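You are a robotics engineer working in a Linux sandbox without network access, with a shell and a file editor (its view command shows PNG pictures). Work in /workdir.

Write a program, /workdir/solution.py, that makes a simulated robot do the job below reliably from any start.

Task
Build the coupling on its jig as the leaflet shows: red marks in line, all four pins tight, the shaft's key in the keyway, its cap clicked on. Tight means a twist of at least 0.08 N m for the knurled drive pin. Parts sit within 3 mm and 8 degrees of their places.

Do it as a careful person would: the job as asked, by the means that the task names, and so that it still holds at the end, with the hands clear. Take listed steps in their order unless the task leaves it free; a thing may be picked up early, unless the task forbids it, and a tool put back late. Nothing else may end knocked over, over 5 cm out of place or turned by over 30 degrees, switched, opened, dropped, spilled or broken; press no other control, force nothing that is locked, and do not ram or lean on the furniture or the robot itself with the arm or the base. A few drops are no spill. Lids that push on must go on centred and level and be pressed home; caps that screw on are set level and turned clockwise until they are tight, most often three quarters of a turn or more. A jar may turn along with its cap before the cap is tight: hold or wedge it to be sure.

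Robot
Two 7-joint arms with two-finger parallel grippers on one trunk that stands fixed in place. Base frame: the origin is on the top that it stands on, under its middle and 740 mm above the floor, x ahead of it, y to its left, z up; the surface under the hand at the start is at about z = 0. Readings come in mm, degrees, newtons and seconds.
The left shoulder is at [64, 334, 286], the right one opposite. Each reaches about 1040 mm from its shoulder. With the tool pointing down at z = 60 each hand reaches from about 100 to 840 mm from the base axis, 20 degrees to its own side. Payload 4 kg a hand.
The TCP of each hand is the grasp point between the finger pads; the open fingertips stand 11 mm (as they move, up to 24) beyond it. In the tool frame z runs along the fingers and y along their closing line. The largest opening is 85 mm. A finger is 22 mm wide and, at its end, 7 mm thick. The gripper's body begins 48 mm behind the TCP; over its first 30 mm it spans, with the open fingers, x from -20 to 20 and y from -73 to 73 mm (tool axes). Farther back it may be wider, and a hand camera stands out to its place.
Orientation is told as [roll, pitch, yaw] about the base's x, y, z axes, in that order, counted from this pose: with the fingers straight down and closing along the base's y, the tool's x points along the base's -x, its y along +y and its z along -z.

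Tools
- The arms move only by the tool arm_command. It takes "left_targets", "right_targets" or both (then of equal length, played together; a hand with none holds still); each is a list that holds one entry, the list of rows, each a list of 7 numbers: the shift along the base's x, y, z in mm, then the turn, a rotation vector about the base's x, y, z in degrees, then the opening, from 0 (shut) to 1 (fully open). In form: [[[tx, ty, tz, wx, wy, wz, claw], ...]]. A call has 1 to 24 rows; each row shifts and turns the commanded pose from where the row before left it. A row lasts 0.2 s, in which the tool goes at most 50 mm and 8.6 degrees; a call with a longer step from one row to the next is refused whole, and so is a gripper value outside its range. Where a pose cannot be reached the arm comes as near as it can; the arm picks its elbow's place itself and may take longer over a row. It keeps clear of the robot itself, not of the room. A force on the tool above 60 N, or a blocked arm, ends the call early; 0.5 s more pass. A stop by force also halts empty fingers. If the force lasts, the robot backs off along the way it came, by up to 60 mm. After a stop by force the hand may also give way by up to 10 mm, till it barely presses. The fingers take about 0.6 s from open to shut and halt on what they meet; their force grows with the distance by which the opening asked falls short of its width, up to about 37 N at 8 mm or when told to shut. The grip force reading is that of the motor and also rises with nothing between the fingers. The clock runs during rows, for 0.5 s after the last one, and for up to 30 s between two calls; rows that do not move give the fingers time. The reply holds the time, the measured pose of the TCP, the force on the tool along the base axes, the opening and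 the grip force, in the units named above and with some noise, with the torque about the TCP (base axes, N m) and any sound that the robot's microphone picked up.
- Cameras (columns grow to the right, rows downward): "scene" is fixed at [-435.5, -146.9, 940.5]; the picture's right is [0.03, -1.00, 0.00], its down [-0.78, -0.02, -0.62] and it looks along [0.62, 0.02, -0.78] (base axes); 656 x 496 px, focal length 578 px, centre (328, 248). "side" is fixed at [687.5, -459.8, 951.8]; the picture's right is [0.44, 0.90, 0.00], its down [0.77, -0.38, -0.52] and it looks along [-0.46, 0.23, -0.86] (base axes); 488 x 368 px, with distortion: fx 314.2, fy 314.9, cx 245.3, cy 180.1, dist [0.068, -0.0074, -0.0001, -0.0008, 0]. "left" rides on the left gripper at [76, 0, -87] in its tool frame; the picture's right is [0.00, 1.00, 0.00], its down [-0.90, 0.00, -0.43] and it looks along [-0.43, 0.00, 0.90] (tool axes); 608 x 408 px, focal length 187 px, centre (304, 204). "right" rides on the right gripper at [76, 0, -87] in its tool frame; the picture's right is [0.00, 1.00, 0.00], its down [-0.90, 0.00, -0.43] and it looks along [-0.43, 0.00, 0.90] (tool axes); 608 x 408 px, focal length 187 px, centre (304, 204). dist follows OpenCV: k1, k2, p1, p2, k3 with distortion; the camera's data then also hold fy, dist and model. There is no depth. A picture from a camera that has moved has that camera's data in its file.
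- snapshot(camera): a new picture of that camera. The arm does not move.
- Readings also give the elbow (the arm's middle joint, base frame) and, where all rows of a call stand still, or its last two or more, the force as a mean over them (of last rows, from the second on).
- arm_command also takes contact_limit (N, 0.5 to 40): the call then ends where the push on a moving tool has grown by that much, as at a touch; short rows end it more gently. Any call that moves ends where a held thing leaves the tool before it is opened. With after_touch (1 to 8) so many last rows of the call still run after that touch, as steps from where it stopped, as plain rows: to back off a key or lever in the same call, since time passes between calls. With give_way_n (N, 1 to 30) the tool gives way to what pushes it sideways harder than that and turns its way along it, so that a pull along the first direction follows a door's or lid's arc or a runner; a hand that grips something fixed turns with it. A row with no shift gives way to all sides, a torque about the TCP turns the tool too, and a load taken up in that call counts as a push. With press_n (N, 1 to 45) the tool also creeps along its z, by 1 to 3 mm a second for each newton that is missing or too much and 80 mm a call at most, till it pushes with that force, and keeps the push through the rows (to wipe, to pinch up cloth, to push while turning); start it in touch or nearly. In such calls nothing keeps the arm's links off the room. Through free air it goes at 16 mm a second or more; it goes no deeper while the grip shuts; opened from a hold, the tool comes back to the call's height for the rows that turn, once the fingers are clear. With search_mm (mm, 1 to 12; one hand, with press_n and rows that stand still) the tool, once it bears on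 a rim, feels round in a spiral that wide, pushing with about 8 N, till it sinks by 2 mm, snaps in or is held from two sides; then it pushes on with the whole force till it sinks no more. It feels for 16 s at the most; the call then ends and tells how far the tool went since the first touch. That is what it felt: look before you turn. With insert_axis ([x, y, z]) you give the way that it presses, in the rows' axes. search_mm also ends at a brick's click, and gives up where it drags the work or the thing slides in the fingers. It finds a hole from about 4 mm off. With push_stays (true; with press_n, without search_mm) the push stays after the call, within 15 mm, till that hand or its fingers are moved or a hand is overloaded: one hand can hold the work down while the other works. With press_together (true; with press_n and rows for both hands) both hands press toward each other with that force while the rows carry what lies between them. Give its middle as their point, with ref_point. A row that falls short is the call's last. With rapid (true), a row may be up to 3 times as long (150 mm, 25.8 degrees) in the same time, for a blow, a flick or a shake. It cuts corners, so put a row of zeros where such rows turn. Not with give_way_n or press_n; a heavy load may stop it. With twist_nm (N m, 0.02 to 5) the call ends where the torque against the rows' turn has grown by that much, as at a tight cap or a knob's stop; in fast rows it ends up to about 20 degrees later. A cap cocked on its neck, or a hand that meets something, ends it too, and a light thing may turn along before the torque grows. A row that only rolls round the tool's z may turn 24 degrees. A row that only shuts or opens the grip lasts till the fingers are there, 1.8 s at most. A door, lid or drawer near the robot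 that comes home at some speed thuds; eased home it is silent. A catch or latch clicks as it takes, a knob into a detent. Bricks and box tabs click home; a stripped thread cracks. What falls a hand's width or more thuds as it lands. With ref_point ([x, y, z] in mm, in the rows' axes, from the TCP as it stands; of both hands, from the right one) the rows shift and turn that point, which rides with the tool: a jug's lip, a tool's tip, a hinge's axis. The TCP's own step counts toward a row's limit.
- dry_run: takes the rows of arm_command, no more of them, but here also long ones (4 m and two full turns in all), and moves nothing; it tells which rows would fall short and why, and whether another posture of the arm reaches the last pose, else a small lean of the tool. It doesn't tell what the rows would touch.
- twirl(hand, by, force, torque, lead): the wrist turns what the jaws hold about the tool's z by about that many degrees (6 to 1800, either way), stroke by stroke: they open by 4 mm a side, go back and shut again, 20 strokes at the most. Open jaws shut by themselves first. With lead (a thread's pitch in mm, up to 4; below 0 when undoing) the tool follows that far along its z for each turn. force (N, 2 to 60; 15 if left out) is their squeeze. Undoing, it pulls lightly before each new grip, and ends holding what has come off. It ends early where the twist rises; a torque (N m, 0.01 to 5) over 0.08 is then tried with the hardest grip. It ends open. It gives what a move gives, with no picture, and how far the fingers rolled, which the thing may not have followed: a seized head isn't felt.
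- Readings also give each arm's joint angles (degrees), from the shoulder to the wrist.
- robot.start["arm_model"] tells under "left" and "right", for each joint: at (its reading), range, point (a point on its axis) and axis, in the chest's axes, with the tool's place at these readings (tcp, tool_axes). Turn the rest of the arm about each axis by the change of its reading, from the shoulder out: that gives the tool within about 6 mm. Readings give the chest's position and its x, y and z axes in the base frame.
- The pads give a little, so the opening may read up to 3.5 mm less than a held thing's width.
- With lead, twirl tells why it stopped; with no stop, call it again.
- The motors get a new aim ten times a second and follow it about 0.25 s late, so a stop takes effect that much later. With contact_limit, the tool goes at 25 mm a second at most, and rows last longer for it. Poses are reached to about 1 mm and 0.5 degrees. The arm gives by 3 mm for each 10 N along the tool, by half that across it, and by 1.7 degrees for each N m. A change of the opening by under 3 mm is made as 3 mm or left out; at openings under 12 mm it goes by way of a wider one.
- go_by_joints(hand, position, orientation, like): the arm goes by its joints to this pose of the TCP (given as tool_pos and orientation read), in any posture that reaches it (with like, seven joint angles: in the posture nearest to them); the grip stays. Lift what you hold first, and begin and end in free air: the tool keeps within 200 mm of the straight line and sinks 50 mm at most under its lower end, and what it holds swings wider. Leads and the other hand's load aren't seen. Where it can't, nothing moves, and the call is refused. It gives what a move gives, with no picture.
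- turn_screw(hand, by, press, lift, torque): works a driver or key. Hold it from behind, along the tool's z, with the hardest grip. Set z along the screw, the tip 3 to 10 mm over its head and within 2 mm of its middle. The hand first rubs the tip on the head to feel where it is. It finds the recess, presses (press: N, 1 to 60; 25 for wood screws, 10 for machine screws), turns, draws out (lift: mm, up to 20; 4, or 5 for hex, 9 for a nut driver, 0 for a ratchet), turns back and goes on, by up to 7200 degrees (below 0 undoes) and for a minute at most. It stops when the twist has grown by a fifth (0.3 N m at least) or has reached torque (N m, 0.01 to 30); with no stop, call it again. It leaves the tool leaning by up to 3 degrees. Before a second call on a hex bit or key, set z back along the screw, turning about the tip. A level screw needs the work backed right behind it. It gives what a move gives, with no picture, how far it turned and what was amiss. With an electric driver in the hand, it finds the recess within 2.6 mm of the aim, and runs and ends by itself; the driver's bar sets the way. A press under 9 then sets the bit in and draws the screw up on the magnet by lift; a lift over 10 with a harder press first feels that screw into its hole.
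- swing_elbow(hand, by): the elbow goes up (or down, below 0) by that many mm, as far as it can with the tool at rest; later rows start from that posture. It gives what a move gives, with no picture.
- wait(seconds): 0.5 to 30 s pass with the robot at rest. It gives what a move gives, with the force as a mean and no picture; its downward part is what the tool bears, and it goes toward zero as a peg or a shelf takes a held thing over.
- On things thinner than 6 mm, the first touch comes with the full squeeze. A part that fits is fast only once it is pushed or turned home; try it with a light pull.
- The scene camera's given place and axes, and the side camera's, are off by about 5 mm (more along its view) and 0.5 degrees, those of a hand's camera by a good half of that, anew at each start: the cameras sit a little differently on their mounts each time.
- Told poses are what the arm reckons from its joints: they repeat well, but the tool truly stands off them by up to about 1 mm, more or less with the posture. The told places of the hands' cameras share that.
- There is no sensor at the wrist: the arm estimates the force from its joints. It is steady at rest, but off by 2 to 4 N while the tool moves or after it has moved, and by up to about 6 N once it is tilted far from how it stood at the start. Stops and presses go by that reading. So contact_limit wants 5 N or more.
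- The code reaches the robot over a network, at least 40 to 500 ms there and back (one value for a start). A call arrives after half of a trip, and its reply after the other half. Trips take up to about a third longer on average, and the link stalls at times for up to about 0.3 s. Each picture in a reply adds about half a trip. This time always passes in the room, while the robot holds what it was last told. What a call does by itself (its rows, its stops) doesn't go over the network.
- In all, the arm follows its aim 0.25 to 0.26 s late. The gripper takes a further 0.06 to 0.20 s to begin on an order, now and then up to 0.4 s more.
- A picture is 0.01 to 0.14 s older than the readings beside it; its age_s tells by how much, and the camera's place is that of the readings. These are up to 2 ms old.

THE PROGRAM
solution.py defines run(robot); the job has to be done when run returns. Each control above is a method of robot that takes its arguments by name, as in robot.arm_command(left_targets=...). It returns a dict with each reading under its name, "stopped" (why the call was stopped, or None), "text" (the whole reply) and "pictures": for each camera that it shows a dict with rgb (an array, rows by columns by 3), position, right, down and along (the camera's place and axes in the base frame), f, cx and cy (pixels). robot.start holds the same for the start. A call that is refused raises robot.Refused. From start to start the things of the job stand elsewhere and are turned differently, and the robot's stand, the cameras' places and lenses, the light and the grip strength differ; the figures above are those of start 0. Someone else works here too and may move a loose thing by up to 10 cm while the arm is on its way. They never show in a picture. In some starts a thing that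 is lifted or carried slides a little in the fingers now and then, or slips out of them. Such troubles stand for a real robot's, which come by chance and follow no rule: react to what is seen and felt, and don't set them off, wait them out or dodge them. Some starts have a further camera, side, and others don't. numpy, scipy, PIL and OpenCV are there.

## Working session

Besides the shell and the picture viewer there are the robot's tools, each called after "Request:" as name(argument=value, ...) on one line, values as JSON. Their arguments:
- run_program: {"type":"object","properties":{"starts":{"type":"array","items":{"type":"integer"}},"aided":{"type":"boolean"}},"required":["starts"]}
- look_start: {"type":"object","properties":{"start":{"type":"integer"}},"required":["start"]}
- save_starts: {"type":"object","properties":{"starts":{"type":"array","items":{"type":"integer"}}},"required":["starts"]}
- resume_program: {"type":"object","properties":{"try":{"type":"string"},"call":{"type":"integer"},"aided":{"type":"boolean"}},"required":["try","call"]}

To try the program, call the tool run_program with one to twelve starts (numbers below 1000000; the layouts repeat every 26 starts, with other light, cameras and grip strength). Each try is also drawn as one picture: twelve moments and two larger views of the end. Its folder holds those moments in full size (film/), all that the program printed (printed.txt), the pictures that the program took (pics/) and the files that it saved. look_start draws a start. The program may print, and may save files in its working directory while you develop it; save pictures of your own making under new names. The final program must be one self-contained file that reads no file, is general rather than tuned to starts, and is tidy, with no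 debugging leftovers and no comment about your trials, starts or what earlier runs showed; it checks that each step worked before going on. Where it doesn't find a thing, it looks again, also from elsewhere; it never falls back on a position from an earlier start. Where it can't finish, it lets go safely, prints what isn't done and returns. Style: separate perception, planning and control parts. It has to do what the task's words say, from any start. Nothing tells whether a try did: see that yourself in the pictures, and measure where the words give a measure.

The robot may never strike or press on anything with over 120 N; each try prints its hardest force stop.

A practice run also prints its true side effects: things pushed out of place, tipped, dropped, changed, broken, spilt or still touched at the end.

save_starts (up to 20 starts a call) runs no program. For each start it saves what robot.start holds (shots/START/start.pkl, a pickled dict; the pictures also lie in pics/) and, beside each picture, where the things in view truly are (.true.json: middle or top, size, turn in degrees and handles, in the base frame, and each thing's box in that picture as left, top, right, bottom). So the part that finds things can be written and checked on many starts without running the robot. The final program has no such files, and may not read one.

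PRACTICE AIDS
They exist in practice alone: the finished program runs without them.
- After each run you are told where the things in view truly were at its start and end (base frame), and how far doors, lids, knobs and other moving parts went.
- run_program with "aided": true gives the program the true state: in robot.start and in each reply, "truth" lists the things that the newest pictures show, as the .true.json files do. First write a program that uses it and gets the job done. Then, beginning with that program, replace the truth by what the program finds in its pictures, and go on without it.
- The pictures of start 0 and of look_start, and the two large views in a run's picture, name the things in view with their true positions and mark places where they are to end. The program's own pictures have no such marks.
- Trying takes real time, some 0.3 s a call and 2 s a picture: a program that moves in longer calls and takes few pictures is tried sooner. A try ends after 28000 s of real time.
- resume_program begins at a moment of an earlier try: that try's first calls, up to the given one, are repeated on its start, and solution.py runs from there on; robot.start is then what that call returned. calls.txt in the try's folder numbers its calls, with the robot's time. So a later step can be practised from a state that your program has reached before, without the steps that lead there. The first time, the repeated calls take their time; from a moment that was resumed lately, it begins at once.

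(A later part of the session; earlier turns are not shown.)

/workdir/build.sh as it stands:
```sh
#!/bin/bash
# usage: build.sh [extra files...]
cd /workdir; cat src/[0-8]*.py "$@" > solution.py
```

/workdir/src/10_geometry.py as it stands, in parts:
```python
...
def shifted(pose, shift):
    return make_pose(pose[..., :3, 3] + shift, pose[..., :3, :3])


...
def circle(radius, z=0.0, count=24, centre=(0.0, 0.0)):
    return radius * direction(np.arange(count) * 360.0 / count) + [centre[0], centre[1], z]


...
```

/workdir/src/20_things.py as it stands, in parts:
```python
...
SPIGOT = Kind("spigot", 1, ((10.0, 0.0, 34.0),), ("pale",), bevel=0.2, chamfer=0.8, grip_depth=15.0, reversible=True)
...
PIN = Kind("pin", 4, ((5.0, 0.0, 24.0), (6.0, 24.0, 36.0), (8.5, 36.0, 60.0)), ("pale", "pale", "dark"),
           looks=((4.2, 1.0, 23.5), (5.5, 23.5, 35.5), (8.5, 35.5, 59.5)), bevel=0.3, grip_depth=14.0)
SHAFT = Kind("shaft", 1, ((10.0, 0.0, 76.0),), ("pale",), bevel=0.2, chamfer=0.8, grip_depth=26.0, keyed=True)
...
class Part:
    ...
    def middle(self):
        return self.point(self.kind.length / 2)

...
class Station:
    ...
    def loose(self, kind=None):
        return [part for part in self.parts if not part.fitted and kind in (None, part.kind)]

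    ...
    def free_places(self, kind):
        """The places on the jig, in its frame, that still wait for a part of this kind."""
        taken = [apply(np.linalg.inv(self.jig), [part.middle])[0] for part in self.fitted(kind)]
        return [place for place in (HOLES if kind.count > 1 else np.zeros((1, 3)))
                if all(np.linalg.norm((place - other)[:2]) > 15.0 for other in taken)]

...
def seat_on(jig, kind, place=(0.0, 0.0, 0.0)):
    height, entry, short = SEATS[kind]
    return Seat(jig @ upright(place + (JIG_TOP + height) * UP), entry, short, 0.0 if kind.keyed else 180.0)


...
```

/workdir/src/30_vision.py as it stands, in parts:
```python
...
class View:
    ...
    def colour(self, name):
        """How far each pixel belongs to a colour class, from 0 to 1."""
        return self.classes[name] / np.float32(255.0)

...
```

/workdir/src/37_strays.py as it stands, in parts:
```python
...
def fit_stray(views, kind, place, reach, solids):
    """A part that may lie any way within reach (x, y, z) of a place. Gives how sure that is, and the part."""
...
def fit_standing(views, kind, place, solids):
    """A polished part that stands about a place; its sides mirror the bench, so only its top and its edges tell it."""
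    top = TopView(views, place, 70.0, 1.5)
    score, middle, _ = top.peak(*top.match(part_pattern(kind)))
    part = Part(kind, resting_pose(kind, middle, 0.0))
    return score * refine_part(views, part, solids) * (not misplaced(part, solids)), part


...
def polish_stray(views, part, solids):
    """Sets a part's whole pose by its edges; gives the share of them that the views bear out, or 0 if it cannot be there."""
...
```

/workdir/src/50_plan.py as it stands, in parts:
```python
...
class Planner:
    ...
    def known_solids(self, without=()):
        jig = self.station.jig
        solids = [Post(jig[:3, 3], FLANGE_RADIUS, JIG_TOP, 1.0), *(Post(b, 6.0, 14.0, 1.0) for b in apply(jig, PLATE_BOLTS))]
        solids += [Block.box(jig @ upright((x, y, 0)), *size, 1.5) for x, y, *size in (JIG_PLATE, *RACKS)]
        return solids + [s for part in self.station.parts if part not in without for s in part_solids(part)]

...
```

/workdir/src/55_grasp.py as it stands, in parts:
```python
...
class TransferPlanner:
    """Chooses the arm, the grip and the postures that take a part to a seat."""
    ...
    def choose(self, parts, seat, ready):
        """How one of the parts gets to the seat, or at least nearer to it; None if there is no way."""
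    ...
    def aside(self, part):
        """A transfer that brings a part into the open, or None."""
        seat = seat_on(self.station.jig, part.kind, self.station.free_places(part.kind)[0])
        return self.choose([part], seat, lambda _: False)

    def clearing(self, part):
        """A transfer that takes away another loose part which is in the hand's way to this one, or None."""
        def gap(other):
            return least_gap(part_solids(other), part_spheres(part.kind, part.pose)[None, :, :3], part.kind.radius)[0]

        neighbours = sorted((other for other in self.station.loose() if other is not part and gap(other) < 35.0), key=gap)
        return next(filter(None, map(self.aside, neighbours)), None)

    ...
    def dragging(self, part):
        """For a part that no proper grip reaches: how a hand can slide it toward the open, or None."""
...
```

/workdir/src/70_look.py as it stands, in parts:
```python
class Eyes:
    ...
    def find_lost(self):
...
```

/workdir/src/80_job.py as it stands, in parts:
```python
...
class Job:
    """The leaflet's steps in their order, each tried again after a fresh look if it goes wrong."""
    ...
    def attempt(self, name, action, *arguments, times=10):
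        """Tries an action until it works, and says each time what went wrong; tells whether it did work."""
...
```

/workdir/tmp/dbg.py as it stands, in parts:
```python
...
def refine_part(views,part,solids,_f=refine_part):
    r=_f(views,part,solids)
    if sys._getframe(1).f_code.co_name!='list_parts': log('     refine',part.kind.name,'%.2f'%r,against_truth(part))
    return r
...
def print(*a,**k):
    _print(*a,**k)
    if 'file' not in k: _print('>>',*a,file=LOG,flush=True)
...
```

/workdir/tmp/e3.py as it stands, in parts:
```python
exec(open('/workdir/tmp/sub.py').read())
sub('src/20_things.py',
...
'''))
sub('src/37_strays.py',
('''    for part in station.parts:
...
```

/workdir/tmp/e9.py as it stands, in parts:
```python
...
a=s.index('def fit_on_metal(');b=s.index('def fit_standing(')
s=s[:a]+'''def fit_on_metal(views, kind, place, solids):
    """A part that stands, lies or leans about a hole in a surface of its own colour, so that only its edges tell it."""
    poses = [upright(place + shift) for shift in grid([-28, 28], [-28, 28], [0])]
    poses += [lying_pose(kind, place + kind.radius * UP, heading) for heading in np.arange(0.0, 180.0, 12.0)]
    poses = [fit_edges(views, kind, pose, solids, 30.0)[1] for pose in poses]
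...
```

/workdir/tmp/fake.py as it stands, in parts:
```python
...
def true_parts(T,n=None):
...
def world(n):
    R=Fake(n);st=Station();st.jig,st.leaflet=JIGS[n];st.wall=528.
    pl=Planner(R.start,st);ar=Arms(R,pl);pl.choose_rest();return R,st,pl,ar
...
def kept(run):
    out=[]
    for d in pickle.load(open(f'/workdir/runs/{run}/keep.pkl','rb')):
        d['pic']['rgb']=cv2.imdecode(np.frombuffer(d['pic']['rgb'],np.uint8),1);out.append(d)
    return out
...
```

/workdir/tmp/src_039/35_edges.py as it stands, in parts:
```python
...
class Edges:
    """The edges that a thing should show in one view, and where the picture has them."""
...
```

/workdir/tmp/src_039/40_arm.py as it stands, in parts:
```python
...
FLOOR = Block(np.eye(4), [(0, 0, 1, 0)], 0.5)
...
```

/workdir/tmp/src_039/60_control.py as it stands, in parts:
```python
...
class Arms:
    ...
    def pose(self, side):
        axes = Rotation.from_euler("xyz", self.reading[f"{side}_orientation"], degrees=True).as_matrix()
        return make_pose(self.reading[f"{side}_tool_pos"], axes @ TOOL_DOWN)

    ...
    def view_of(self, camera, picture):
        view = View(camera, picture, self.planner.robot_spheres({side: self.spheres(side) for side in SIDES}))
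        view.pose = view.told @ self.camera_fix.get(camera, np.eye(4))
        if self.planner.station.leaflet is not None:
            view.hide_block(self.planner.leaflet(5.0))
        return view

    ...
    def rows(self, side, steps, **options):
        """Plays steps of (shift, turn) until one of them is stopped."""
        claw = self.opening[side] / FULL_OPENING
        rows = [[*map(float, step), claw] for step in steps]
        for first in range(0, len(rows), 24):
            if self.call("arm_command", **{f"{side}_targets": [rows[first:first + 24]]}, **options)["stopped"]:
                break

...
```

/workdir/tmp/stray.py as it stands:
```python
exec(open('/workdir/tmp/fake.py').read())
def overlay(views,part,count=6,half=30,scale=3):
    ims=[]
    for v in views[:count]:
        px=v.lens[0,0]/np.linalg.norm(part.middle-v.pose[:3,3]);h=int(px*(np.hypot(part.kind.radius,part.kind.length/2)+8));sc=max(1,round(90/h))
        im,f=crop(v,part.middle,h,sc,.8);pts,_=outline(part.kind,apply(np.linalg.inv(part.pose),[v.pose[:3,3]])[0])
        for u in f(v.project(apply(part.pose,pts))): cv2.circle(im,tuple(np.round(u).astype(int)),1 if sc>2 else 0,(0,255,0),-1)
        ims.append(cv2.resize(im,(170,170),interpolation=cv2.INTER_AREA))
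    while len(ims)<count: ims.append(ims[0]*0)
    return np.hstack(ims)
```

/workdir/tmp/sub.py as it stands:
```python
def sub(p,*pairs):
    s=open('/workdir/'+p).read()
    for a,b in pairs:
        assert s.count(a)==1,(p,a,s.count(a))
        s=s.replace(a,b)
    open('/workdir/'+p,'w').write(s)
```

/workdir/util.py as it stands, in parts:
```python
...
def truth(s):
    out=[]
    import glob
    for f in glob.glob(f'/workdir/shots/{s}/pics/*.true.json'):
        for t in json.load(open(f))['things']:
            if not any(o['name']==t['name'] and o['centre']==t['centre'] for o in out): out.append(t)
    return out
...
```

```bash
cd /workdir && cat > tmp/t88.py <<'E'
exec(open('/workdir/tmp/stray.py').read())
K={d['n']:d for d in kept('040_start85')}
R,_,pl,ar=world(7);rows=[]
for ns,c in (([217,219,221,223],(200.2,-284.5,26)),([552,554,556,558],(202.3,-284.7,26))):
    V=[view_of(K[n])[0] for n in ns];st=view_of(K[ns[0]])[1];pl.station=st;sol=pl.known_solids()+pl.columns+[FLOOR];c=np.array(c)
    s,p=fit_stray(V,SPIGOT,c,(24.,24.,24.),sol)
    print(s,p.tilt,[len(Edges(v,SPIGOT,p.pose,sol).points) for v in V],[len(Edges(v,SPIGOT,p.pose,[]).points) for v in V],polish_stray(V,Part(SPIGOT,p.pose),sol),[v.pose[:3,3] for v in V])
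    rows.append(overlay(V,p,4))
    for v in V: v.rgb=np.dstack([v.colour('pale')*255]*3)
    rows.append(overlay(V,p,4))
cv2.imwrite('tmp/a.png',np.vstack(rows)[...,::-1])
E
python3 tmp/t88.py
```

```text
0.25403816778151717 86.12971939098621 [30, 28, 26, 36] [62, 63, 48, 62] 0.0 [array([ 252.59, -234.33,  194.05]), array([ 237.4 , -221.98,  194.65]), array([ 220.56, -214.95,  194.85]), array([ 263.73, -248.94,  194.64])]
0.3414624104133019 88.25208967564427 [30, 28, 28, 30] [62, 63, 62, 62] 0.0 [array([ 254.89, -234.13,  194.55]), array([ 240.19, -222.38,  194.75]), array([ 222.27, -214.85,  194.65]), array([ 254.3 , -234.53,  194.74])]
```

View /workdir/tmp/a.png

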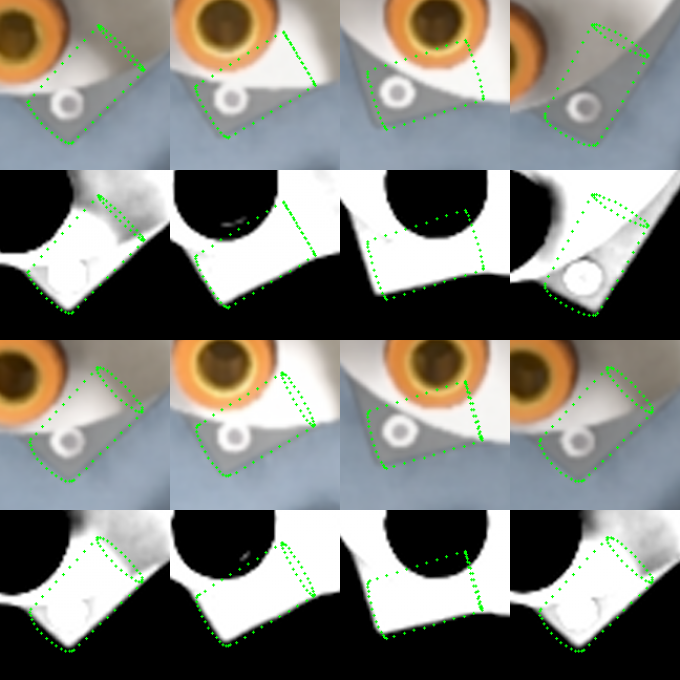

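```bash
cd /workdir && cat > tmp/e4.py <<'E'
exec(open('/workdir/tmp/sub.py').read())
sub('src/37_strays.py',("return score * refine_part(","return score ** 0.75 * refine_part("))
E
python3 tmp/e4.py; cat > tmp/t89.py <<'E'
exec(open('/workdir/tmp/fake.py').read())
def show(n,kind,near,shifts):
    R,st,pl,ar=world(n);st.parts=true_parts(truth(n),n);st.surveyed=True;tp=TransferPlanner(pl);pl.joints=dict(pl.rest)
    part=min(st.loose(kind),key=lambda p:np.linalg.norm(p.middle[:2]-near));P=part.pose.copy()
    for s in shifts:
        part.pose=shifted(P,s);t=time.time()
        x=tp.choose([part],seat_on(st.jig,kind,st.free_places(kind)[0]),lambda p:p.at_rest)
        if x: print(n,s,'transfer',x.side,x.seat.on_bench,round(x.cost,1),x.width,x.opening,'%ds'%(time.time()-t),flush=True);continue
        c=tp.clearing(part);d=tp.dragging(part)
        print(n,s,'clearing',c and c.part.kind.name,'drag',d and (d.way.side,d.opening,d.squeeze,round(d.cost,1),d.way.poses[2][:3,2],d.way.poses[4][:3,3]-d.way.poses[2][:3,3]),'%ds'%(time.time()-t),flush=True)
if sys.argv[1]=='a': show(7,SPIGOT,(4,-77),np.array([(0,1,0),(0,3,0),(0,5,0),(0,8,0),(-3,12,0)]));show(8,SHAFT,(176,-245),circle(4,0,4))
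else: show(5,PIN,(406,-464),circle(1.5,0,8))
E
export OMP_NUM_THREADS=1 OPENBLAS_NUM_THREADS=1; (python3 tmp/t89.py a > tmp/o1.txt 2>&1 & python3 tmp/t89.py b > tmp/o2.txt 2>&1; wait); cat tmp/o1.txt tmp/o2.txt; grep -h 'TRANSFER pin \[40[4-8]' runs/*/log.txt | cut -c1-90; cat tmp/dragtest.py
```

```text
7 [0 1 0] transfer left True 5.2 20.0 40.0 2s
7 [0 3 0] transfer left True 5.8 20.0 40.0 3s
7 [0 5 0] transfer left True 7.7 20.0 40.0 3s
7 [0 8 0] clearing None drag None 4s
7 [-3 12  0] clearing None drag None 4s
8 [4. 0. 0.] clearing None drag ('left', 54.0, np.True_, np.float64(8.9), array([ 0.,  0., -1.]), array([-30.61,  73.91,   0.  ])) 14s
8 [0. 4. 0.] transfer left False 7.1 20.0 40.0 81s
8 [-4.  0.  0.] transfer left False 6.0 20.0 40.0 2s
8 [-0. -4.  0.] transfer left False 6.3 20.0 40.0 2s
5 [1.5 0.  0. ] clearing None drag ('right', 51.0, np.True_, np.float64(17.4), array([ 0.41,  0.41, -0.82]), array([-56.57,  56.57,   0.  ])) 12s
5 [1.06 1.06 0.  ] clearing None drag ('right', 51.0, np.True_, np.float64(17.6), array([ 0.41,  0.41, -0.82]), array([-56.57,  56.57,   0.  ])) 8s
5 [0.  1.5 0. ] clearing None drag ('right', 51.0, np.True_, np.float64(17.9), array([ 0.41,  0.41, -0.82]), array([-56.57,  56.57,   0.  ])) 12s
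5 [-1.06  1.06  0.  ] clearing None drag ('right', 51.0, np.True_, np.float64(17.8), array([ 0.41,  0.41, -0.82]), array([-46.19,  19.13,   0.  ])) 11s
5 [-1.5  0.   0. ] transfer right True 9.4 17.0 21.5 9s
5 [-1.06 -1.06  0.  ] transfer right True 9.2 17.0 21.5 8s
5 [-0.  -1.5  0. ] transfer right True 9.4 17.0 21.5 7s
5 [ 1.06 -1.06  0.  ] clearing None drag ('right', 51.0, np.True_, np.float64(17.2), array([ 0.41,  0.41, -0.82]), array([-56.57,  56.57,   0.  ])) 9s
TRANSFER pin [404.6 -97.4   8.5] left  35 -55 17.0 37.0 2.4 [  75.7   52.2    0.    80.4  
_lg=loose_grips;MODE=[None]
def loose_grips(part):
    P,c,low=_lg(part);lean=np.degrees(np.arccos(np.clip(-P[:,2,2],-1,1)));skew=np.abs(np.sin(2*np.radians(azimuth_of(P[:,:3,1])-azimuth_of(part.pose[:3,2]))))
    n=np.arange(len(P))//24//9%4
    m=MODE[0]
    if 'high' in m: c=c+20*(n!=3)
    if 'mid' in m: c=c+20*(n!=2)
    if 'skew' in m: c=c+20*(skew<.8)
    if 'lean' in m: c=c+20*(lean<45)
    return P,c,low
def run(robot):
    try:
        job=Job(robot);job.start=dict(robot.start);st=job.station
        job.attempt(*job.steps[0]);job.attempt(*job.steps[1])
        def go(p,m):
            MODE[0]=m;before=p.middle;d=job.transfers.dragging(p);print('drag',m,p.kind.name,before.round(),round(p.tilt),d and (d.way.poses[4][:3,3]-d.way.poses[2][:3,3]).round())
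            if not d: return p
            job.attempt('drag',job.hands.drag,d,times=1);job.eyes.find_lost();q=st.parts[-1];print('   moved',(q.middle-before).round(),round(q.tilt));return q
        for p,m in zip([p for p in st.loose(PIN)],('high lean','high','skew high','skew mid lean')): go(p,m)
        for kind,ms in ((BUSH,('high','mid lean')),(SHAFT,('high',))):
            p=st.loose(kind)[0];t=job.transfers.laid_down(p)
            if t and job.attempt('lay',job.carry_out,t,times=1):
                for m in ms: p=go(p,m)
    except Exception: print(traceback.format_exc())
    pickle.dump(KEEP,open('keep.pkl','wb'))
```

```bash
cd /workdir && grep -c DRAG runs/*_start{5,31,57,83}/log.txt; cat > tmp/dragtest2.py <<'E'
def run(robot):
    try:
        job=Job(robot);job.start=dict(robot.start);st=job.station
        job.attempt(*job.steps[0]);job.attempt(*job.steps[1])
        J=st.jig[:2,3]
        kind,near=(PIN,(406,-464)) if J[0]>300 else (SPIGOT,(4,-77)) if any(np.hypot(*(p.middle[:2]-(4,-77)))<10 for p in st.loose(SPIGOT)) else (SHAFT,(176,-245))
        p=min(st.loose(kind),key=lambda p:np.linalg.norm(p.middle[:2]-near));job.transfers.known_picks={}
        for k in range(4):
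            t=None if k==0 else job.transfers.aside(p)
            print(k,kind.name,p.middle.round(),round(p.tilt),'transfer' if t else 'drag')
            if t:
                if job.attempt('stage',job.carry_out,t,times=1): print('staged',p.middle.round());break
            else: job.attempt('drag',job.draw_out,p,times=1)
            if st.lost: job.eyes.find_lost();p=st.parts[-1]
    except Exception: print(traceback.format_exc())
    pickle.dump(KEEP,open('keep.pkl','wb'))
E
./build.sh tmp/dbg.py tmp/dragtest2.py
```

```text
runs/018_start5/log.txt:0
runs/039_start5/log.txt:0
runs/026_start31/log.txt:0
runs/032_start57/log.txt:0
runs/040_start83/log.txt:0
```

Request:
run_program(starts=[5,31,85,8], aided=true)

```text
start 5: the program ran to its end; ended at 304 s after 102 calls; force stops 0; side effects: none; picture: runs/041_start5/film.png
truly, at the start (base frame, mm): buffer bush middle [569.0, -534.0, 12.0], turned -2.0 degrees; buffer bush middle [261.0, -157.0, 12.0], turned -165.0 degrees; buffer bush middle [317.0, -403.0, 12.0], turned 162.0 degrees; buffer bush middle [622.0, -432.0, 12.0], turned -171.0 degrees; centring spigot middle [82.0, -188.0, 17.0], turned 5.0 degrees; bronze spacer middle [381.0, -150.0, 5.0], turned 132.0 degrees; coupling flange middle [213.0, -9.0, 15.0], turned -121.0 degrees; keyed shaft middle [441.0, -189.0, 38.0], turned 119.0 degrees; shaft cap middle [163.0, -323.0, 9.0], turned 167.0 degrees; knurled drive pin middle [570.0, -376.0, 9.0], turned -124.0 degrees; knurled drive pin middle [482.0, -283.0, 9.0], turned 157.0 degrees; knurled drive pin middle [406.0, -464.0, 9.0], turned 107.0 degrees; knurled drive pin middle [541.0, -447.0, 9.0], turned -53.0 degrees; leaflet middle [560.0, -126.0,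 133.0], turned -46.0 degrees
truly, at the end (base frame, mm): buffer bush middle [569.0, -534.0, 12.0], turned -2.0 degrees; buffer bush middle [261.0, -157.0, 12.0], turned -165.0 degrees; buffer bush middle [317.0, -403.0, 12.0], turned 162.0 degrees; buffer bush middle [622.0, -432.0, 12.0], turned -171.0 degrees; centring spigot middle [82.0, -188.0, 17.0], turned 5.0 degrees; bronze spacer middle [381.0, -150.0, 5.0], turned 132.0 degrees; coupling flange middle [213.0, -9.0, 15.0], turned -121.0 degrees; keyed shaft middle [441.0, -189.0, 38.0], turned 119.0 degrees; shaft cap middle [163.0, -323.0, 9.0], turned 167.0 degrees; knurled drive pin middle [570.0, -376.0, 9.0], turned -124.0 degrees; knurled drive pin middle [482.0, -283.0, 9.0], turned 157.0 degrees; knurled drive pin middle [315.0, 38.0, 9.0], turned -16.0 degrees; knurled drive pin middle [541.0, -447.0, 9.0], turned -53.0 degrees; buffer box middle [290.0, 346.0, 26.0], turned -37.0 degrees; leaflet middle [560.0, -126.0, 133.0], turned -46.0 degrees
0 pin [ 405. -464.    8.] 90 drag
The pin was found again.
1 pin [ 343. -408.    8.] 90 transfer
staged [319.  35.   9.]

start 31: the program ran to its end; ended at 295 s after 101 calls; force stops 0; side effects: none; picture: runs/041_start31/film.png
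truly, at the start (base frame, mm): buffer bush middle [569.0, -534.0, 12.0], turned -2.0 degrees; buffer bush middle [261.0, -157.0, 12.0], turned -165.0 degrees; buffer bush middle [317.0, -403.0, 12.0], turned 162.0 degrees; buffer bush middle [622.0, -432.0, 12.0], turned -171.0 degrees; centring spigot middle [82.0, -188.0, 17.0], turned 5.0 degrees; bronze spacer middle [381.0, -150.0, 5.0], turned 132.0 degrees; coupling flange middle [213.0, -9.0, 15.0], turned -121.0 degrees; keyed shaft middle [441.0, -189.0, 38.0], turned 119.0 degrees; shaft cap middle [163.0, -323.0, 9.0], turned 167.0 degrees; knurled drive pin middle [570.0, -376.0, 9.0], turned -124.0 degrees; knurled drive pin middle [482.0, -283.0, 9.0], turned 157.0 degrees; knurled drive pin middle [406.0, -464.0, 9.0], turned 107.0 degrees; knurled drive pin middle [541.0, -447.0, 9.0], turned -53.0 degrees; leaflet middle [560.0, -126.0, 133.0], turned -46.0 degrees
truly, at the end (base frame, mm): buffer bush middle [569.0, -534.0, 12.0], turned -2.0 degrees; buffer bush middle [261.0, -157.0, 12.0], turned -165.0 degrees; buffer bush middle [317.0, -403.0, 12.0], turned 162.0 degrees; buffer bush middle [622.0, -432.0, 12.0], turned -171.0 degrees; centring spigot middle [82.0, -188.0, 17.0], turned 5.0 degrees; bronze spacer middle [381.0, -150.0, 5.0], turned 132.0 degrees; coupling flange middle [213.0, -9.0, 15.0], turned -121.0 degrees; keyed shaft middle [441.0, -189.0, 38.0], turned 119.0 degrees; shaft cap middle [163.0, -323.0, 9.0], turned 167.0 degrees; knurled drive pin middle [570.0, -376.0, 9.0], turned -124.0 degrees; knurled drive pin middle [482.0, -283.0, 9.0], turned 157.0 degrees; knurled drive pin middle [318.0, 37.0, 9.0], turned -15.0 degrees; knurled drive pin middle [541.0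, -447.0, 9.0], turned -53.0 degrees; buffer box middle [290.0, 346.0, 26.0], turned -37.0 degrees; leaflet middle [560.0, -126.0, 133.0], turned -46.0 degrees
0 pin [ 407. -463.    8.] 90 drag
The pin was found again.
1 pin [ 349. -406.    8.] 90 transfer
staged [316.  35.   8.]

start 85: the program ran to its end; ended at 293 s after 106 calls; force stops 0; side effects: none; picture: runs/041_start85/film.png
truly, at the start (base frame, mm): buffer bush middle [348.0, -275.0, 12.0], turned -92.0 degrees; buffer bush middle [198.0, -600.0, 12.0], turned -76.0 degrees; buffer bush middle [352.0, -136.0, 12.0], turned -180.0 degrees; buffer bush middle [356.0, -398.0, 12.0], turned -178.0 degrees; centring spigot middle [4.0, -77.0, 17.0], turned 90.0 degrees; bronze spacer middle [300.0, -64.0, 5.0], turned -80.0 degrees; coupling flange middle [420.0, 189.0, 15.0], turned -64.0 degrees; keyed shaft middle [250.0, -122.0, 38.0], turned -38.0 degrees; shaft cap middle [309.0, -127.0, 9.0], turned -53.0 degrees; knurled drive pin middle [145.0, -35.0, 9.0], turned 142.0 degrees; knurled drive pin middle [279.0, -374.0, 9.0], turned 124.0 degrees; knurled drive pin middle [400.0, -462.0, 9.0], turned 162.0 degrees; knurled drive pin middle [169.0, -277.0, 9.0], turned -109.0 degrees; leaflet middle [495.0, -201.0, 133.0], turned -93.0 degrees
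truly, at the end (base frame, mm): buffer bush middle [348.0, -275.0, 12.0], turned -92.0 degrees; buffer bush middle [198.0, -600.0, 12.0], turned -76.0 degrees; buffer bush middle [352.0, -136.0, 12.0], turned -180.0 degrees; buffer bush middle [356.0, -398.0, 12.0], turned -178.0 degrees; centring spigot middle [312.0, 39.0, 17.0], turned 75.0 degrees; bronze spacer middle [300.0, -64.0, 5.0], turned -80.0 degrees; coupling flange middle [420.0, 189.0, 15.0], turned -64.0 degrees; keyed shaft middle [250.0, -122.0, 38.0], turned -38.0 degrees; shaft cap middle [309.0, -127.0, 9.0], turned -53.0 degrees; knurled drive pin middle [145.0, -35.0, 9.0], turned 142.0 degrees; knurled drive pin middle [279.0, -374.0, 9.0], turned 124.0 degrees; knurled drive pin middle [400.0, -462.0, 9.0], turned 162.0 degrees; knurled drive pin middle [169.0, -277.0, 9.0], turned -109.0 degrees; leaflet middle [495.0, -201.0, 133.0], turned -93.0 degrees; buffer box middle [650.0, 240.0, 26.0], turned -82.0 degrees
0 spigot [  3. -76.  17.] 0 drag
The spigot was found again.
1 spigot [ 50. -96.  17.] 0 transfer
staged [312.  40.  17.]

start 8: the program ran to its end; ended at 320 s after 108 calls; force stops 0; side effects: none; picture: runs/041_start8/film.png
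truly, at the start (base frame, mm): buffer bush middle [428.0, -431.0, 12.0], turned -143.0 degrees; buffer bush middle [126.0, -117.0, 12.0], turned -103.0 degrees; buffer bush middle [351.0, -392.0, 12.0], turned 82.0 degrees; buffer bush middle [262.0, -552.0, 12.0], turned -50.0 degrees; centring spigot middle [168.0, -331.0, 17.0], turned 15.0 degrees; bronze spacer middle [402.0, -156.0, 5.0], turned 62.0 degrees; coupling flange middle [223.0, 204.0, 15.0], turned 84.0 degrees; keyed shaft middle [176.0, -245.0, 38.0], turned 53.0 degrees; shaft cap middle [109.0, -174.0, 9.0], turned -61.0 degrees; knurled drive pin middle [258.0, -44.0, 9.0], turned 172.0 degrees; knurled drive pin middle [277.0, -379.0, 9.0], turned -36.0 degrees; knurled drive pin middle [325.0, -455.0, 9.0], turned 118.0 degrees; knurled drive pin middle [378.0, -229.0, 9.0], turned 156.0 degrees; leaflet middle [573.0, -304.0, 133.0], turned -86.0 degrees
truly, at the end (base frame, mm): buffer bush middle [428.0, -431.0, 12.0], turned -143.0 degrees; buffer bush middle [126.0, -117.0, 12.0], turned -103.0 degrees; buffer bush middle [351.0, -392.0, 12.0], turned 82.0 degrees; buffer bush middle [262.0, -552.0, 12.0], turned -50.0 degrees; centring spigot middle [168.0, -331.0, 17.0], turned 15.0 degrees; bronze spacer middle [402.0, -156.0, 5.0], turned 62.0 degrees; coupling flange middle [223.0, 204.0, 15.0], turned 84.0 degrees; keyed shaft middle [351.0, -39.0, 38.0], turned 128.0 degrees; shaft cap middle [109.0, -174.0, 9.0], turned -61.0 degrees; knurled drive pin middle [258.0, -44.0, 9.0], turned 172.0 degrees; knurled drive pin middle [277.0, -379.0, 9.0], turned -36.0 degrees; knurled drive pin middle [325.0, -455.0, 9.0], turned 118.0 degrees; knurled drive pin middle [378.0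, -229.0, 9.0], turned 156.0 degrees; leaflet middle [573.0, -304.0, 133.0], turned -86.0 degrees; buffer box middle [650.0, 240.0, 26.0], turned -82.0 degrees
0 shaft [ 175. -244.   38.] 0 drag
The shaft was found again.
1 shaft [ 155. -198.   38.] 0 transfer
staged [350. -40.  38.]
```

```bash
cd /workdir && F() { sed -n "/STEP $2/,\$p" runs/$1/log.txt | grep -v look_from | cut -c1-175 | awk '/go_by/{if(!/stopped/) next} {print}'; }; F 040_start86 'put in the shaft' | head -64; echo; F 040_start82 'click on' | grep -v -e ' move arm' -e set_opening | head -30
```

```text
STEP put in the shaft, key in the keyway after call 619
   621 look left confirm
     refine shaft 0.61 no truth
TRANSFER shaft [ 175.4 -244.9   38. ] left  0 0 20.0 40.0 4.3 [  78.5   45.9    0.    69.5    0.    64.6 -109.5] [ 70.8  42.2   0.   65.5   0.   72.3 131.8]
   622 2161.8 set_opening arm_c l  [183.6, -213.1, 134.7] [-0.1, 0.4, 1.3] 40.0 
   624 look left confirm
     refine shaft 0.70 no truth
   625 2166.1 move arm_c l  [175.5, -243.1, 104.9] [-1.1, 0.7, 0.9] 40.0 
   626 2167.4 move arm_c l  [176.1, -244.3, 104.1] [-0.9, 0.8, 1.0] 40.0 
   627 2169.8 move arm_c l {'contact_limit': 7.0} [174.8, -243.7, 74.5] [0.2, 0.2, 0.4] 40.0 
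   628 2171.1 move arm_c l  [175.4, -243.5, 74.9] [-0.1, 0.5, 0.9] 40.0 
   629 2172.6 set_opening arm_c l  [175.4, -243.6, 74.9] [0.0, 0.4, 0.7] 20.0 
   630 2177.1 move arm_c l  [175.7, -244.4, 94.6] [0.3, 1.0, -0.6] 20.0 
   637 look left see_coupling
     in hand no truth base [ 250.1 -219.6] -177.2
   638 2198.3 move arm_c l {'contact_limit': 7.0} [250.2, -220.1, 181.5] [-1.0, 1.4, -0.1] 20.0 
   639 2200.7 move arm_c l {'contact_limit': 6.0} [250.0, -219.8, 172.5] [-0.3, 0.9, -0.3] 20.0 ['stopped in row 9 (left hand): the force on the tool changed by as much as was
   640 2202.6 move arm_c l {'contact_limit': 10.0} [250.4, -220.0, 172.5] [-0.8, -0.5, -1.0] 20.0 ['stopped in row 6 (left hand): the force on the tool changed by as much as w
   641 2219.9 insert arm_c l {'press_n': 9.0, 'insert_axis': [0, 0, -1], 'search_mm': 5.0} [249.6, -222.9, 170.9] [2.1, 2.7, 7.7] 20.0 ['the left tool went since the first tou
   642 2236.8 insert arm_c l {'press_n': 9.0, 'insert_axis': [0, 0, -1], 'search_mm': 5.0} [255.5, -221.0, 170.1] [-0.7, 1.9, 6.5] 19.6 ['the left tool went since the first to
   643 2238.5 move arm_c l  [255.9, -219.5, 187.8] [0.3, 0.5, -0.8] 19.6 
   644 2239.7 carry_out wait r {'seconds': 0.5} [-199.3, -591.7, 447.7] [1.6, 0.8, -3.2] 26.0 
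   654 2269.5 move arm_c l {'contact_limit': 7.0} [175.0, -244.7, 87.0] [0.1, 0.1, -1.0] 19.6 
   655 2271.3 move arm_c l {'contact_limit': 6.0} [174.7, -244.3, 83.8] [-0.1, 1.4, -0.5] 19.6 ['stopped in row 5 (left hand): the force on the tool changed by as much as was 
   656 2273.0 move arm_c l {'contact_limit': 10.0} [175.9, -244.7, 84.0] [0.1, 1.8, -0.2] 19.6 ['stopped in row 5 (left hand): the force on the tool changed by as much as was 
   657 2274.3 set_opening arm_c l  [175.3, -244.1, 84.0] [0.1, 0.8, 1.8] 28.8 
   658 2276.1 move arm_c l  [175.2, -243.9, 134.4] [-0.9, 0.3, 0.9] 28.8 
>> put in the shaft, key in the keyway: the shaft did not go in
   660 look left confirm
     refine shaft 0.03 no truth
     refine shaft 0.16 no truth
>> put in the shaft, key in the keyway: the shaft is not where it was
     seat shaft 0.13 False no truth
     spots [array([ 153. , -263.4,    0. ]), array([ 207. , -287.4,    0. ]), array([ 186. , -455.4,    0. ]), array([ 195. , -359.4,    0. ])]
     stray shaft at [ 153.  -263.4   26. ] [681, 684, 688, 691] sure 0.42 [ 142.5 -268.    10.9] no truth 4s
     refine shaft 0.52 no truth
>> The shaft was found again.
DRAG shaft [ 142.4 -268.2   10. ] left 38.0 True 14.0 [ 0.  0. -1.] [-0. -1.  0.] [ 0. 50.  0.]
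   692 2406.3 set_opening arm_c l  [140.1, -241.2, 108.1] [-0.5, 0.8, 1.7] 38.1 
   695 2414.0 move arm_c l {'contact_limit': 7.0} [157.6, -263.3, 32.6] [-1.2, 1.0, 0.7] 38.1 
   696 2415.5 set_opening arm_c l  [157.5, -263.2, 32.9] [-1.3, 1.0, 1.5] 19.6 
   697 2418.8 move arm_c l {'contact_limit': 12.0} [157.7, -214.3, 32.8] [0.0, 0.2, 3.9] 19.6 
   698 2420.5 set_opening arm_c l  [157.6, -213.7, 31.8] [-0.9, 0.9, 1.7] 38.1 
   699 2422.3 move arm_c l  [157.7, -213.5, 77.3] [-0.2, 0.3, 0.8] 38.1 
     seat shaft 0.18 False no truth
     spots [array([ 131.9, -212.7,    0. ]), array([ 200.9, -281.7,    0. ]), array([ 188.9, -464.7,    0. ]), array([191.9, -11.7,   0. ])]
     stray shaft at [ 131.9 -212.7   26. ] [720, 723, 726, 730] sure 0.50 [ 141.5 -214.1   10.5] no truth 4s
     refine shaft 0.66 no truth
>> The shaft was found again.
TRANSFER shaft [ 141.5 -214.1   10. ] left stage 0 0 20.0 40.0 5.4 [ 79.3  45.    0.   80.5   0.   54.5 -78.9] [ 56.7  40.1   0.  101.7   0.   38.2  21.8]
   731 2521.3 set_opening arm_c l  [131.8, -213.2, 111.8] [-0.8, 0.9, 2.1] 41.1 
   734 look left confirm
     refine shaft 0.68 no truth
   735 2528.5 move arm_c l  [161.2, -214.2, 60.9] [-0.3, 0.6, 1.7] 40.7 
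   736 2529.8 move arm_c l  [161.2, -214.0, 62.3] [-0.6, -0.6, 1.4] 40.7 
   737 2532.4 move arm_c l {'contact_limit': 7.0} [161.8, -213.6, 31.1] [-1.2, -0.2, 1.4] 40.7 
   738 2533.7 move arm_c l  [160.9, -214.1, 31.4] [-0.9, -0.2, 1.6] 40.7 
   739 2535.2 set_opening arm_c l  [160.5, -214.2, 32.3] [-1.2, 0.1, 1.9] 19.6 
   740 2544.8 move arm_c l  [158.6, -212.7, 50.8] [-0.4, 0.8, -0.3] 19.6 
   745 2555.2 move arm_c l {'contact_limit': 7.0} [314.5, -59.9, 43.8] [-0.7, 0.3, -0.4] 19.6 
   746 2557.5 move arm_c l {'contact_limit': 6.0} [314.4, -60.5, 34.7] [-1.1, 0.6, -0.1] 19.6 ['stopped in row 8 (left hand): the force on the tool changed by as much as was a
   747 2559.0 move arm_c l {'contact_limit': 10.0} [315.5, -59.9, 34.5] [-0.9, -0.8, 6.6] 19.6 
   748 2560.8 set_opening arm_c l  [315.6, -59.6, 34.6] [-0.4, 0.1, 2.2] 28.8 
   749 2562.8 move arm_c l  [314.7, -58.9, 80.8] [-0.2, 0.9, 1.8] 28.8 

STEP click on the cap after call 779
TRANSFER cap [272.3   6.7   9. ] left  0 0 25.0 45.0 1.6 [ 56.5  29.1   0.  115.4   0.   35.5 -79. ] [ 70.7  41.8   0.   64.8  -0.   73.4 -33.6]
   782 look left confirm
     refine cap 0.75 no truth
   789 2545.9 <genexpr> go_by l  [266.2, -93.3, 98.5] [-2.6, 1.5, 1.2] 0.0 ['stopped (left hand): the held thing left the tool; the commanded pose is now the measured ']
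   790 2547.1 carry_out wait r {'seconds': 0.5} [-199.4, -591.3, 447.8] [2.1, 0.9, -0.8] 26.4 
>> click on the cap: the left arm was stopped on its way: stopped (left hand): the held thing left the tool; the commanded pose is now the measured one
     seat cap 0.22 False no truth
     spots [array([323. , -29.5,   0. ])]
     stray cap at [323.  -29.5  26. ] [811, 813, 815, 817] sure 0.29 [322.4 -30.1   8.4] no truth 5s
>> The cap was found again.
TRANSFER cap [322.4 -30.1   8.4] right stage 0 0 18.0 38.0 3.1 [48.2 37.4  0.  99.  -0.5 54.5 88.2] [ 51.1  34.3   0.  114.8  -0.   30.9  82.5]
   827 look right confirm
     refine cap 0.20 no truth
>> click on the cap: the hand did not get hold of the cap
     spots [array([320.9, -28.6,   0. ])]
     stray cap at [320.9 -28.6  26. ] [844, 846, 848, 850] sure 0.27 [321.4 -28.6  10.7] no truth 4s
>> The cap was found again.
TRANSFER cap [321.4 -28.6  10.7] right stage 32 -45 25.0 45.0 2.6 [  75.3   53.8   24.9   77.7   -3.2   78.9 -145.4] [ 15.9  46.9   0.  120.4 -66.   49.  -16.5]
   853 look right confirm
     refine cap 0.39 no truth
TRANSFER cap [309.2 -19.    9. ] left  0 0 25.0 45.0 1.7 [  54.3   32.8    0.   107.4    0.    39.7 -144.3] [ 70.7  41.8   0.   64.8   0.   73.4 -71.1]
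   875 look left confirm
     refine cap 0.31 no truth
     refine cap 0.31 no truth
>> click on the cap: the cap is not where it was
     spots [array([304.7, -17.5,   0. ])]
     stray cap at [304.7 -17.5  26. ] [885, 887, 889, 891] sure 0.50 [306.3 -19.2  12.8] no truth 4s
     refine cap 0.50 no truth
>> The cap was found again.
```

```bash
cd /workdir && python3 - <<'E'
import glob,re
out=[]
for f in sorted(glob.glob('runs/0[34]*/log.txt')):
    t=open(f).read()
    if 'STEP put in the shaft' not in t: continue
    seg=t.split('STEP put in the shaft')[1].split('STEP click')[0]
    y=[round((float(m)+22.5)%45-22.5,1) for m in re.findall(r'base \[.*?\] (-?[\d.]+)',seg)]
    stops=re.findall(r"move arm_c . \{'contact_limit': 6.0\} \[.*?, (1[67]\d\.\d)\].*stopped",seg)
    out.append((f.split('/')[1][:3]+'_'+f.split('start')[1][:-8],y,seg.count('search_mm'),stops))
print([o[1][0] for o in out if o[1]])
print([o for o in out if o[2] or o[3]])
E
grep -h 'in hand.*yaw' runs/03[89]*/log.txt | sed 's/.*yaw \(-\?[0-9]*\).*/\1/' | tr '\n' ' '; ls runs/040_start83/state_* runs/040_start84/state_* | tr '\n' ' '; grep 'STEP put in the shaft' runs/040_*/log.txt
```

```text
[3.0, -1.3, 2.8, -2.2, -1.6, -1.9, -0.6, 3.1, 3.4, 3.0, -1.3, -2.5, -2.3, 2.8, 0.8, -3.3, 2.1, -1.3, -2.6, -3.1, -2.2, 3.9, -1.0, -2.1, 1.7, -0.9, -3.1, -2.2, 2.0, -1.7, 2.9, -1.0, -2.1, 2.2, 2.1, -1.9, 0.4, -1.8, -1.9, 2.5, -2.0, 3.5, 2.3, -1.6, 2.8, 2.9]
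[('030_33', [-1.3], 0, ['169.5']), ('030_39', [2.8], 1, ['171.6']), ('030_43', [-2.2], 1, []), ('031_52', [-0.6], 0, ['174.1']), ('031_58', [3.4], 0, ['173.9']), ('031_63', [3.0], 0, ['174.7']), ('032_57', [-2.3], 0, ['174.7']), ('032_60', [2.8], 2, ['171.4']), ('032_62', [0.8], 0, ['174.4']), ('033_59', [-1.3], 0, ['170.3']), ('033_61', [-2.6], 0, ['174.3']), ('033_64', [-3.1], 1, ['170.0']), ('033_68', [-2.2, 2.0], 2, ['172.5']), ('034_69', [3.9], 1, ['167.6']), ('034_74', [-2.1], 0, ['176.1']), ('037_77', [-3.1], 1, ['171.0']), ('037_78', [-2.2], 1, ['174.2']), ('037_80', [-1.7], 0, ['170.3']), ('037_81', [2.9], 1, ['170.8']), ('037_96', [-1.0], 0, ['173.8']), ('038_24', [-1.9], 0, ['168.8']), ('039_13', [-1.8], 1, ['174.0']), ('039_22', [2.5], 0, ['175.3']), ('039_5', [-2.0], 1, ['169.6']), ('040_86', [2.8, 2.6], 2, ['172.5'])]
0 0 3 0 -1 0 -2 0 -1 0 -2 1 -4 0 1 0 0 1 0 -2 runs/040_start83/state_0.pkl runs/040_start83/state_111.pkl runs/040_start83/state_135.pkl runs/040_start83/state_158.pkl runs/040_start83/state_187.pkl runs/040_start83/state_214.pkl runs/040_start83/state_240.pkl runs/040_start83/state_270.pkl runs/040_start83/state_297.pkl runs/040_start83/state_326.pkl runs/040_start83/state_356.pkl runs/040_start83/state_401.pkl runs/040_start83/state_446.pkl runs/040_start83/state_489.pkl runs/040_start83/state_535.pkl runs/040_start83/state_56.pkl runs/040_start83/state_571.pkl runs/040_start83/state_600.pkl runs/040_start83/state_602.pkl runs/040_start83/state_82.pkl runs/040_start84/state_0.pkl runs/040_start84/state_104.pkl runs/040_start84/state_131.pkl runs/040_start84/state_157.pkl runs/040_start84/state_181.pkl runs/040_start84/state_206.pkl runs/040_start84/state_238.pkl runs/040_start84/state_270.pkl runs/040_start84/state_297.pkl runs/040_start84/state_347.pkl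 runs/040_start84/state_406.pkl runs/040_start84/state_453.pkl runs/040_start84/state_498.pkl runs/040_start84/state_543.pkl runs/040_start84/state_56.pkl runs/040_start84/state_586.pkl runs/040_start84/state_625.pkl runs/040_start84/state_651.pkl runs/040_start84/state_653.pkl runs/040_start84/state_80.pkl runs/040_start82/log.txt:STEP put in the shaft, key in the keyway after call 749
runs/040_start83/log.txt:STEP put in the shaft, key in the keyway after call 535
runs/040_start84/log.txt:STEP put in the shaft, key in the keyway after call 586
runs/040_start86/log.txt:STEP put in the shaft, key in the keyway after call 619
runs/040_start87/log.txt:STEP put in the shaft, key in the keyway after call 613
```

```bash
cd /workdir && python3 - <<'E'
import glob,re,numpy as np
for step,nxt in (('put in bush 1','put in bush 2'),('put in bush 4','put in the spigot'),('put in the spigot','put on the spacer'),('put on the spacer','put on the flange'),('put on the flange','put in pin 1'),('put in pin 1','put in pin 2'),('put in pin 2','put in pin 3'),('put in pin 3','put in pin 4'),('put in pin 4','tighten pin 1'),('click on','zzz')):
    Y=[];S=[]
    for f in sorted(glob.glob('runs/0[34]*/log.txt')):
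        t=open(f).read()
        if 'STEP '+step not in t: continue
        seg=t.split('STEP '+step)[1].split('STEP '+nxt)[0]
        y=[round((float(m)+22.5)%45-22.5,1) for m in re.findall(r'base \[.*?\] (-?[\d.]+)',seg)]
        if y: Y.append(y[0]);S.append(seg.count('search_mm'))
    Y=np.array(Y);S=np.array(S)
    print(step,len(Y),'yaw rms %.1f max %.1f'%(np.sqrt((Y**2).mean()),abs(Y).max()),'searches',np.bincount(S),'yaw when searched',Y[S>0])
E
```

```text
put in bush 1 53 yaw rms 0.6 max 1.5 searches [50  3] yaw when searched [-0.2  0.1  0.1]
put in bush 4 53 yaw rms 0.4 max 0.9 searches [50  3] yaw when searched [-0.2 -0.1  0.1]
put in the spigot 50 yaw rms 0.4 max 1.0 searches [50] yaw when searched []
put on the spacer 50 yaw rms 0.5 max 1.2 searches [49  1] yaw when searched [-0.5]
put on the flange 49 yaw rms 0.8 max 2.1 searches [45  1  3] yaw when searched [-1.6 -0.3  0.3 -0.1]
put in pin 1 50 yaw rms 1.0 max 2.9 searches [47  1  2] yaw when searched [-0.7 -0.6 -0.6]
put in pin 2 50 yaw rms 0.9 max 2.4 searches [46  3  1] yaw when searched [-0.6 -1.   1.7  1.6]
put in pin 3 50 yaw rms 1.2 max 4.6 searches [45  5] yaw when searched [-0.4 -3.3 -4.6 -1.4  1.9]
put in pin 4 50 yaw rms 1.3 max 4.6 searches [46  4] yaw when searched [ 0.5 -1.  -0.4  2.9]
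click on 48 yaw rms 2.5 max 4.2 searches [48] yaw when searched []
```

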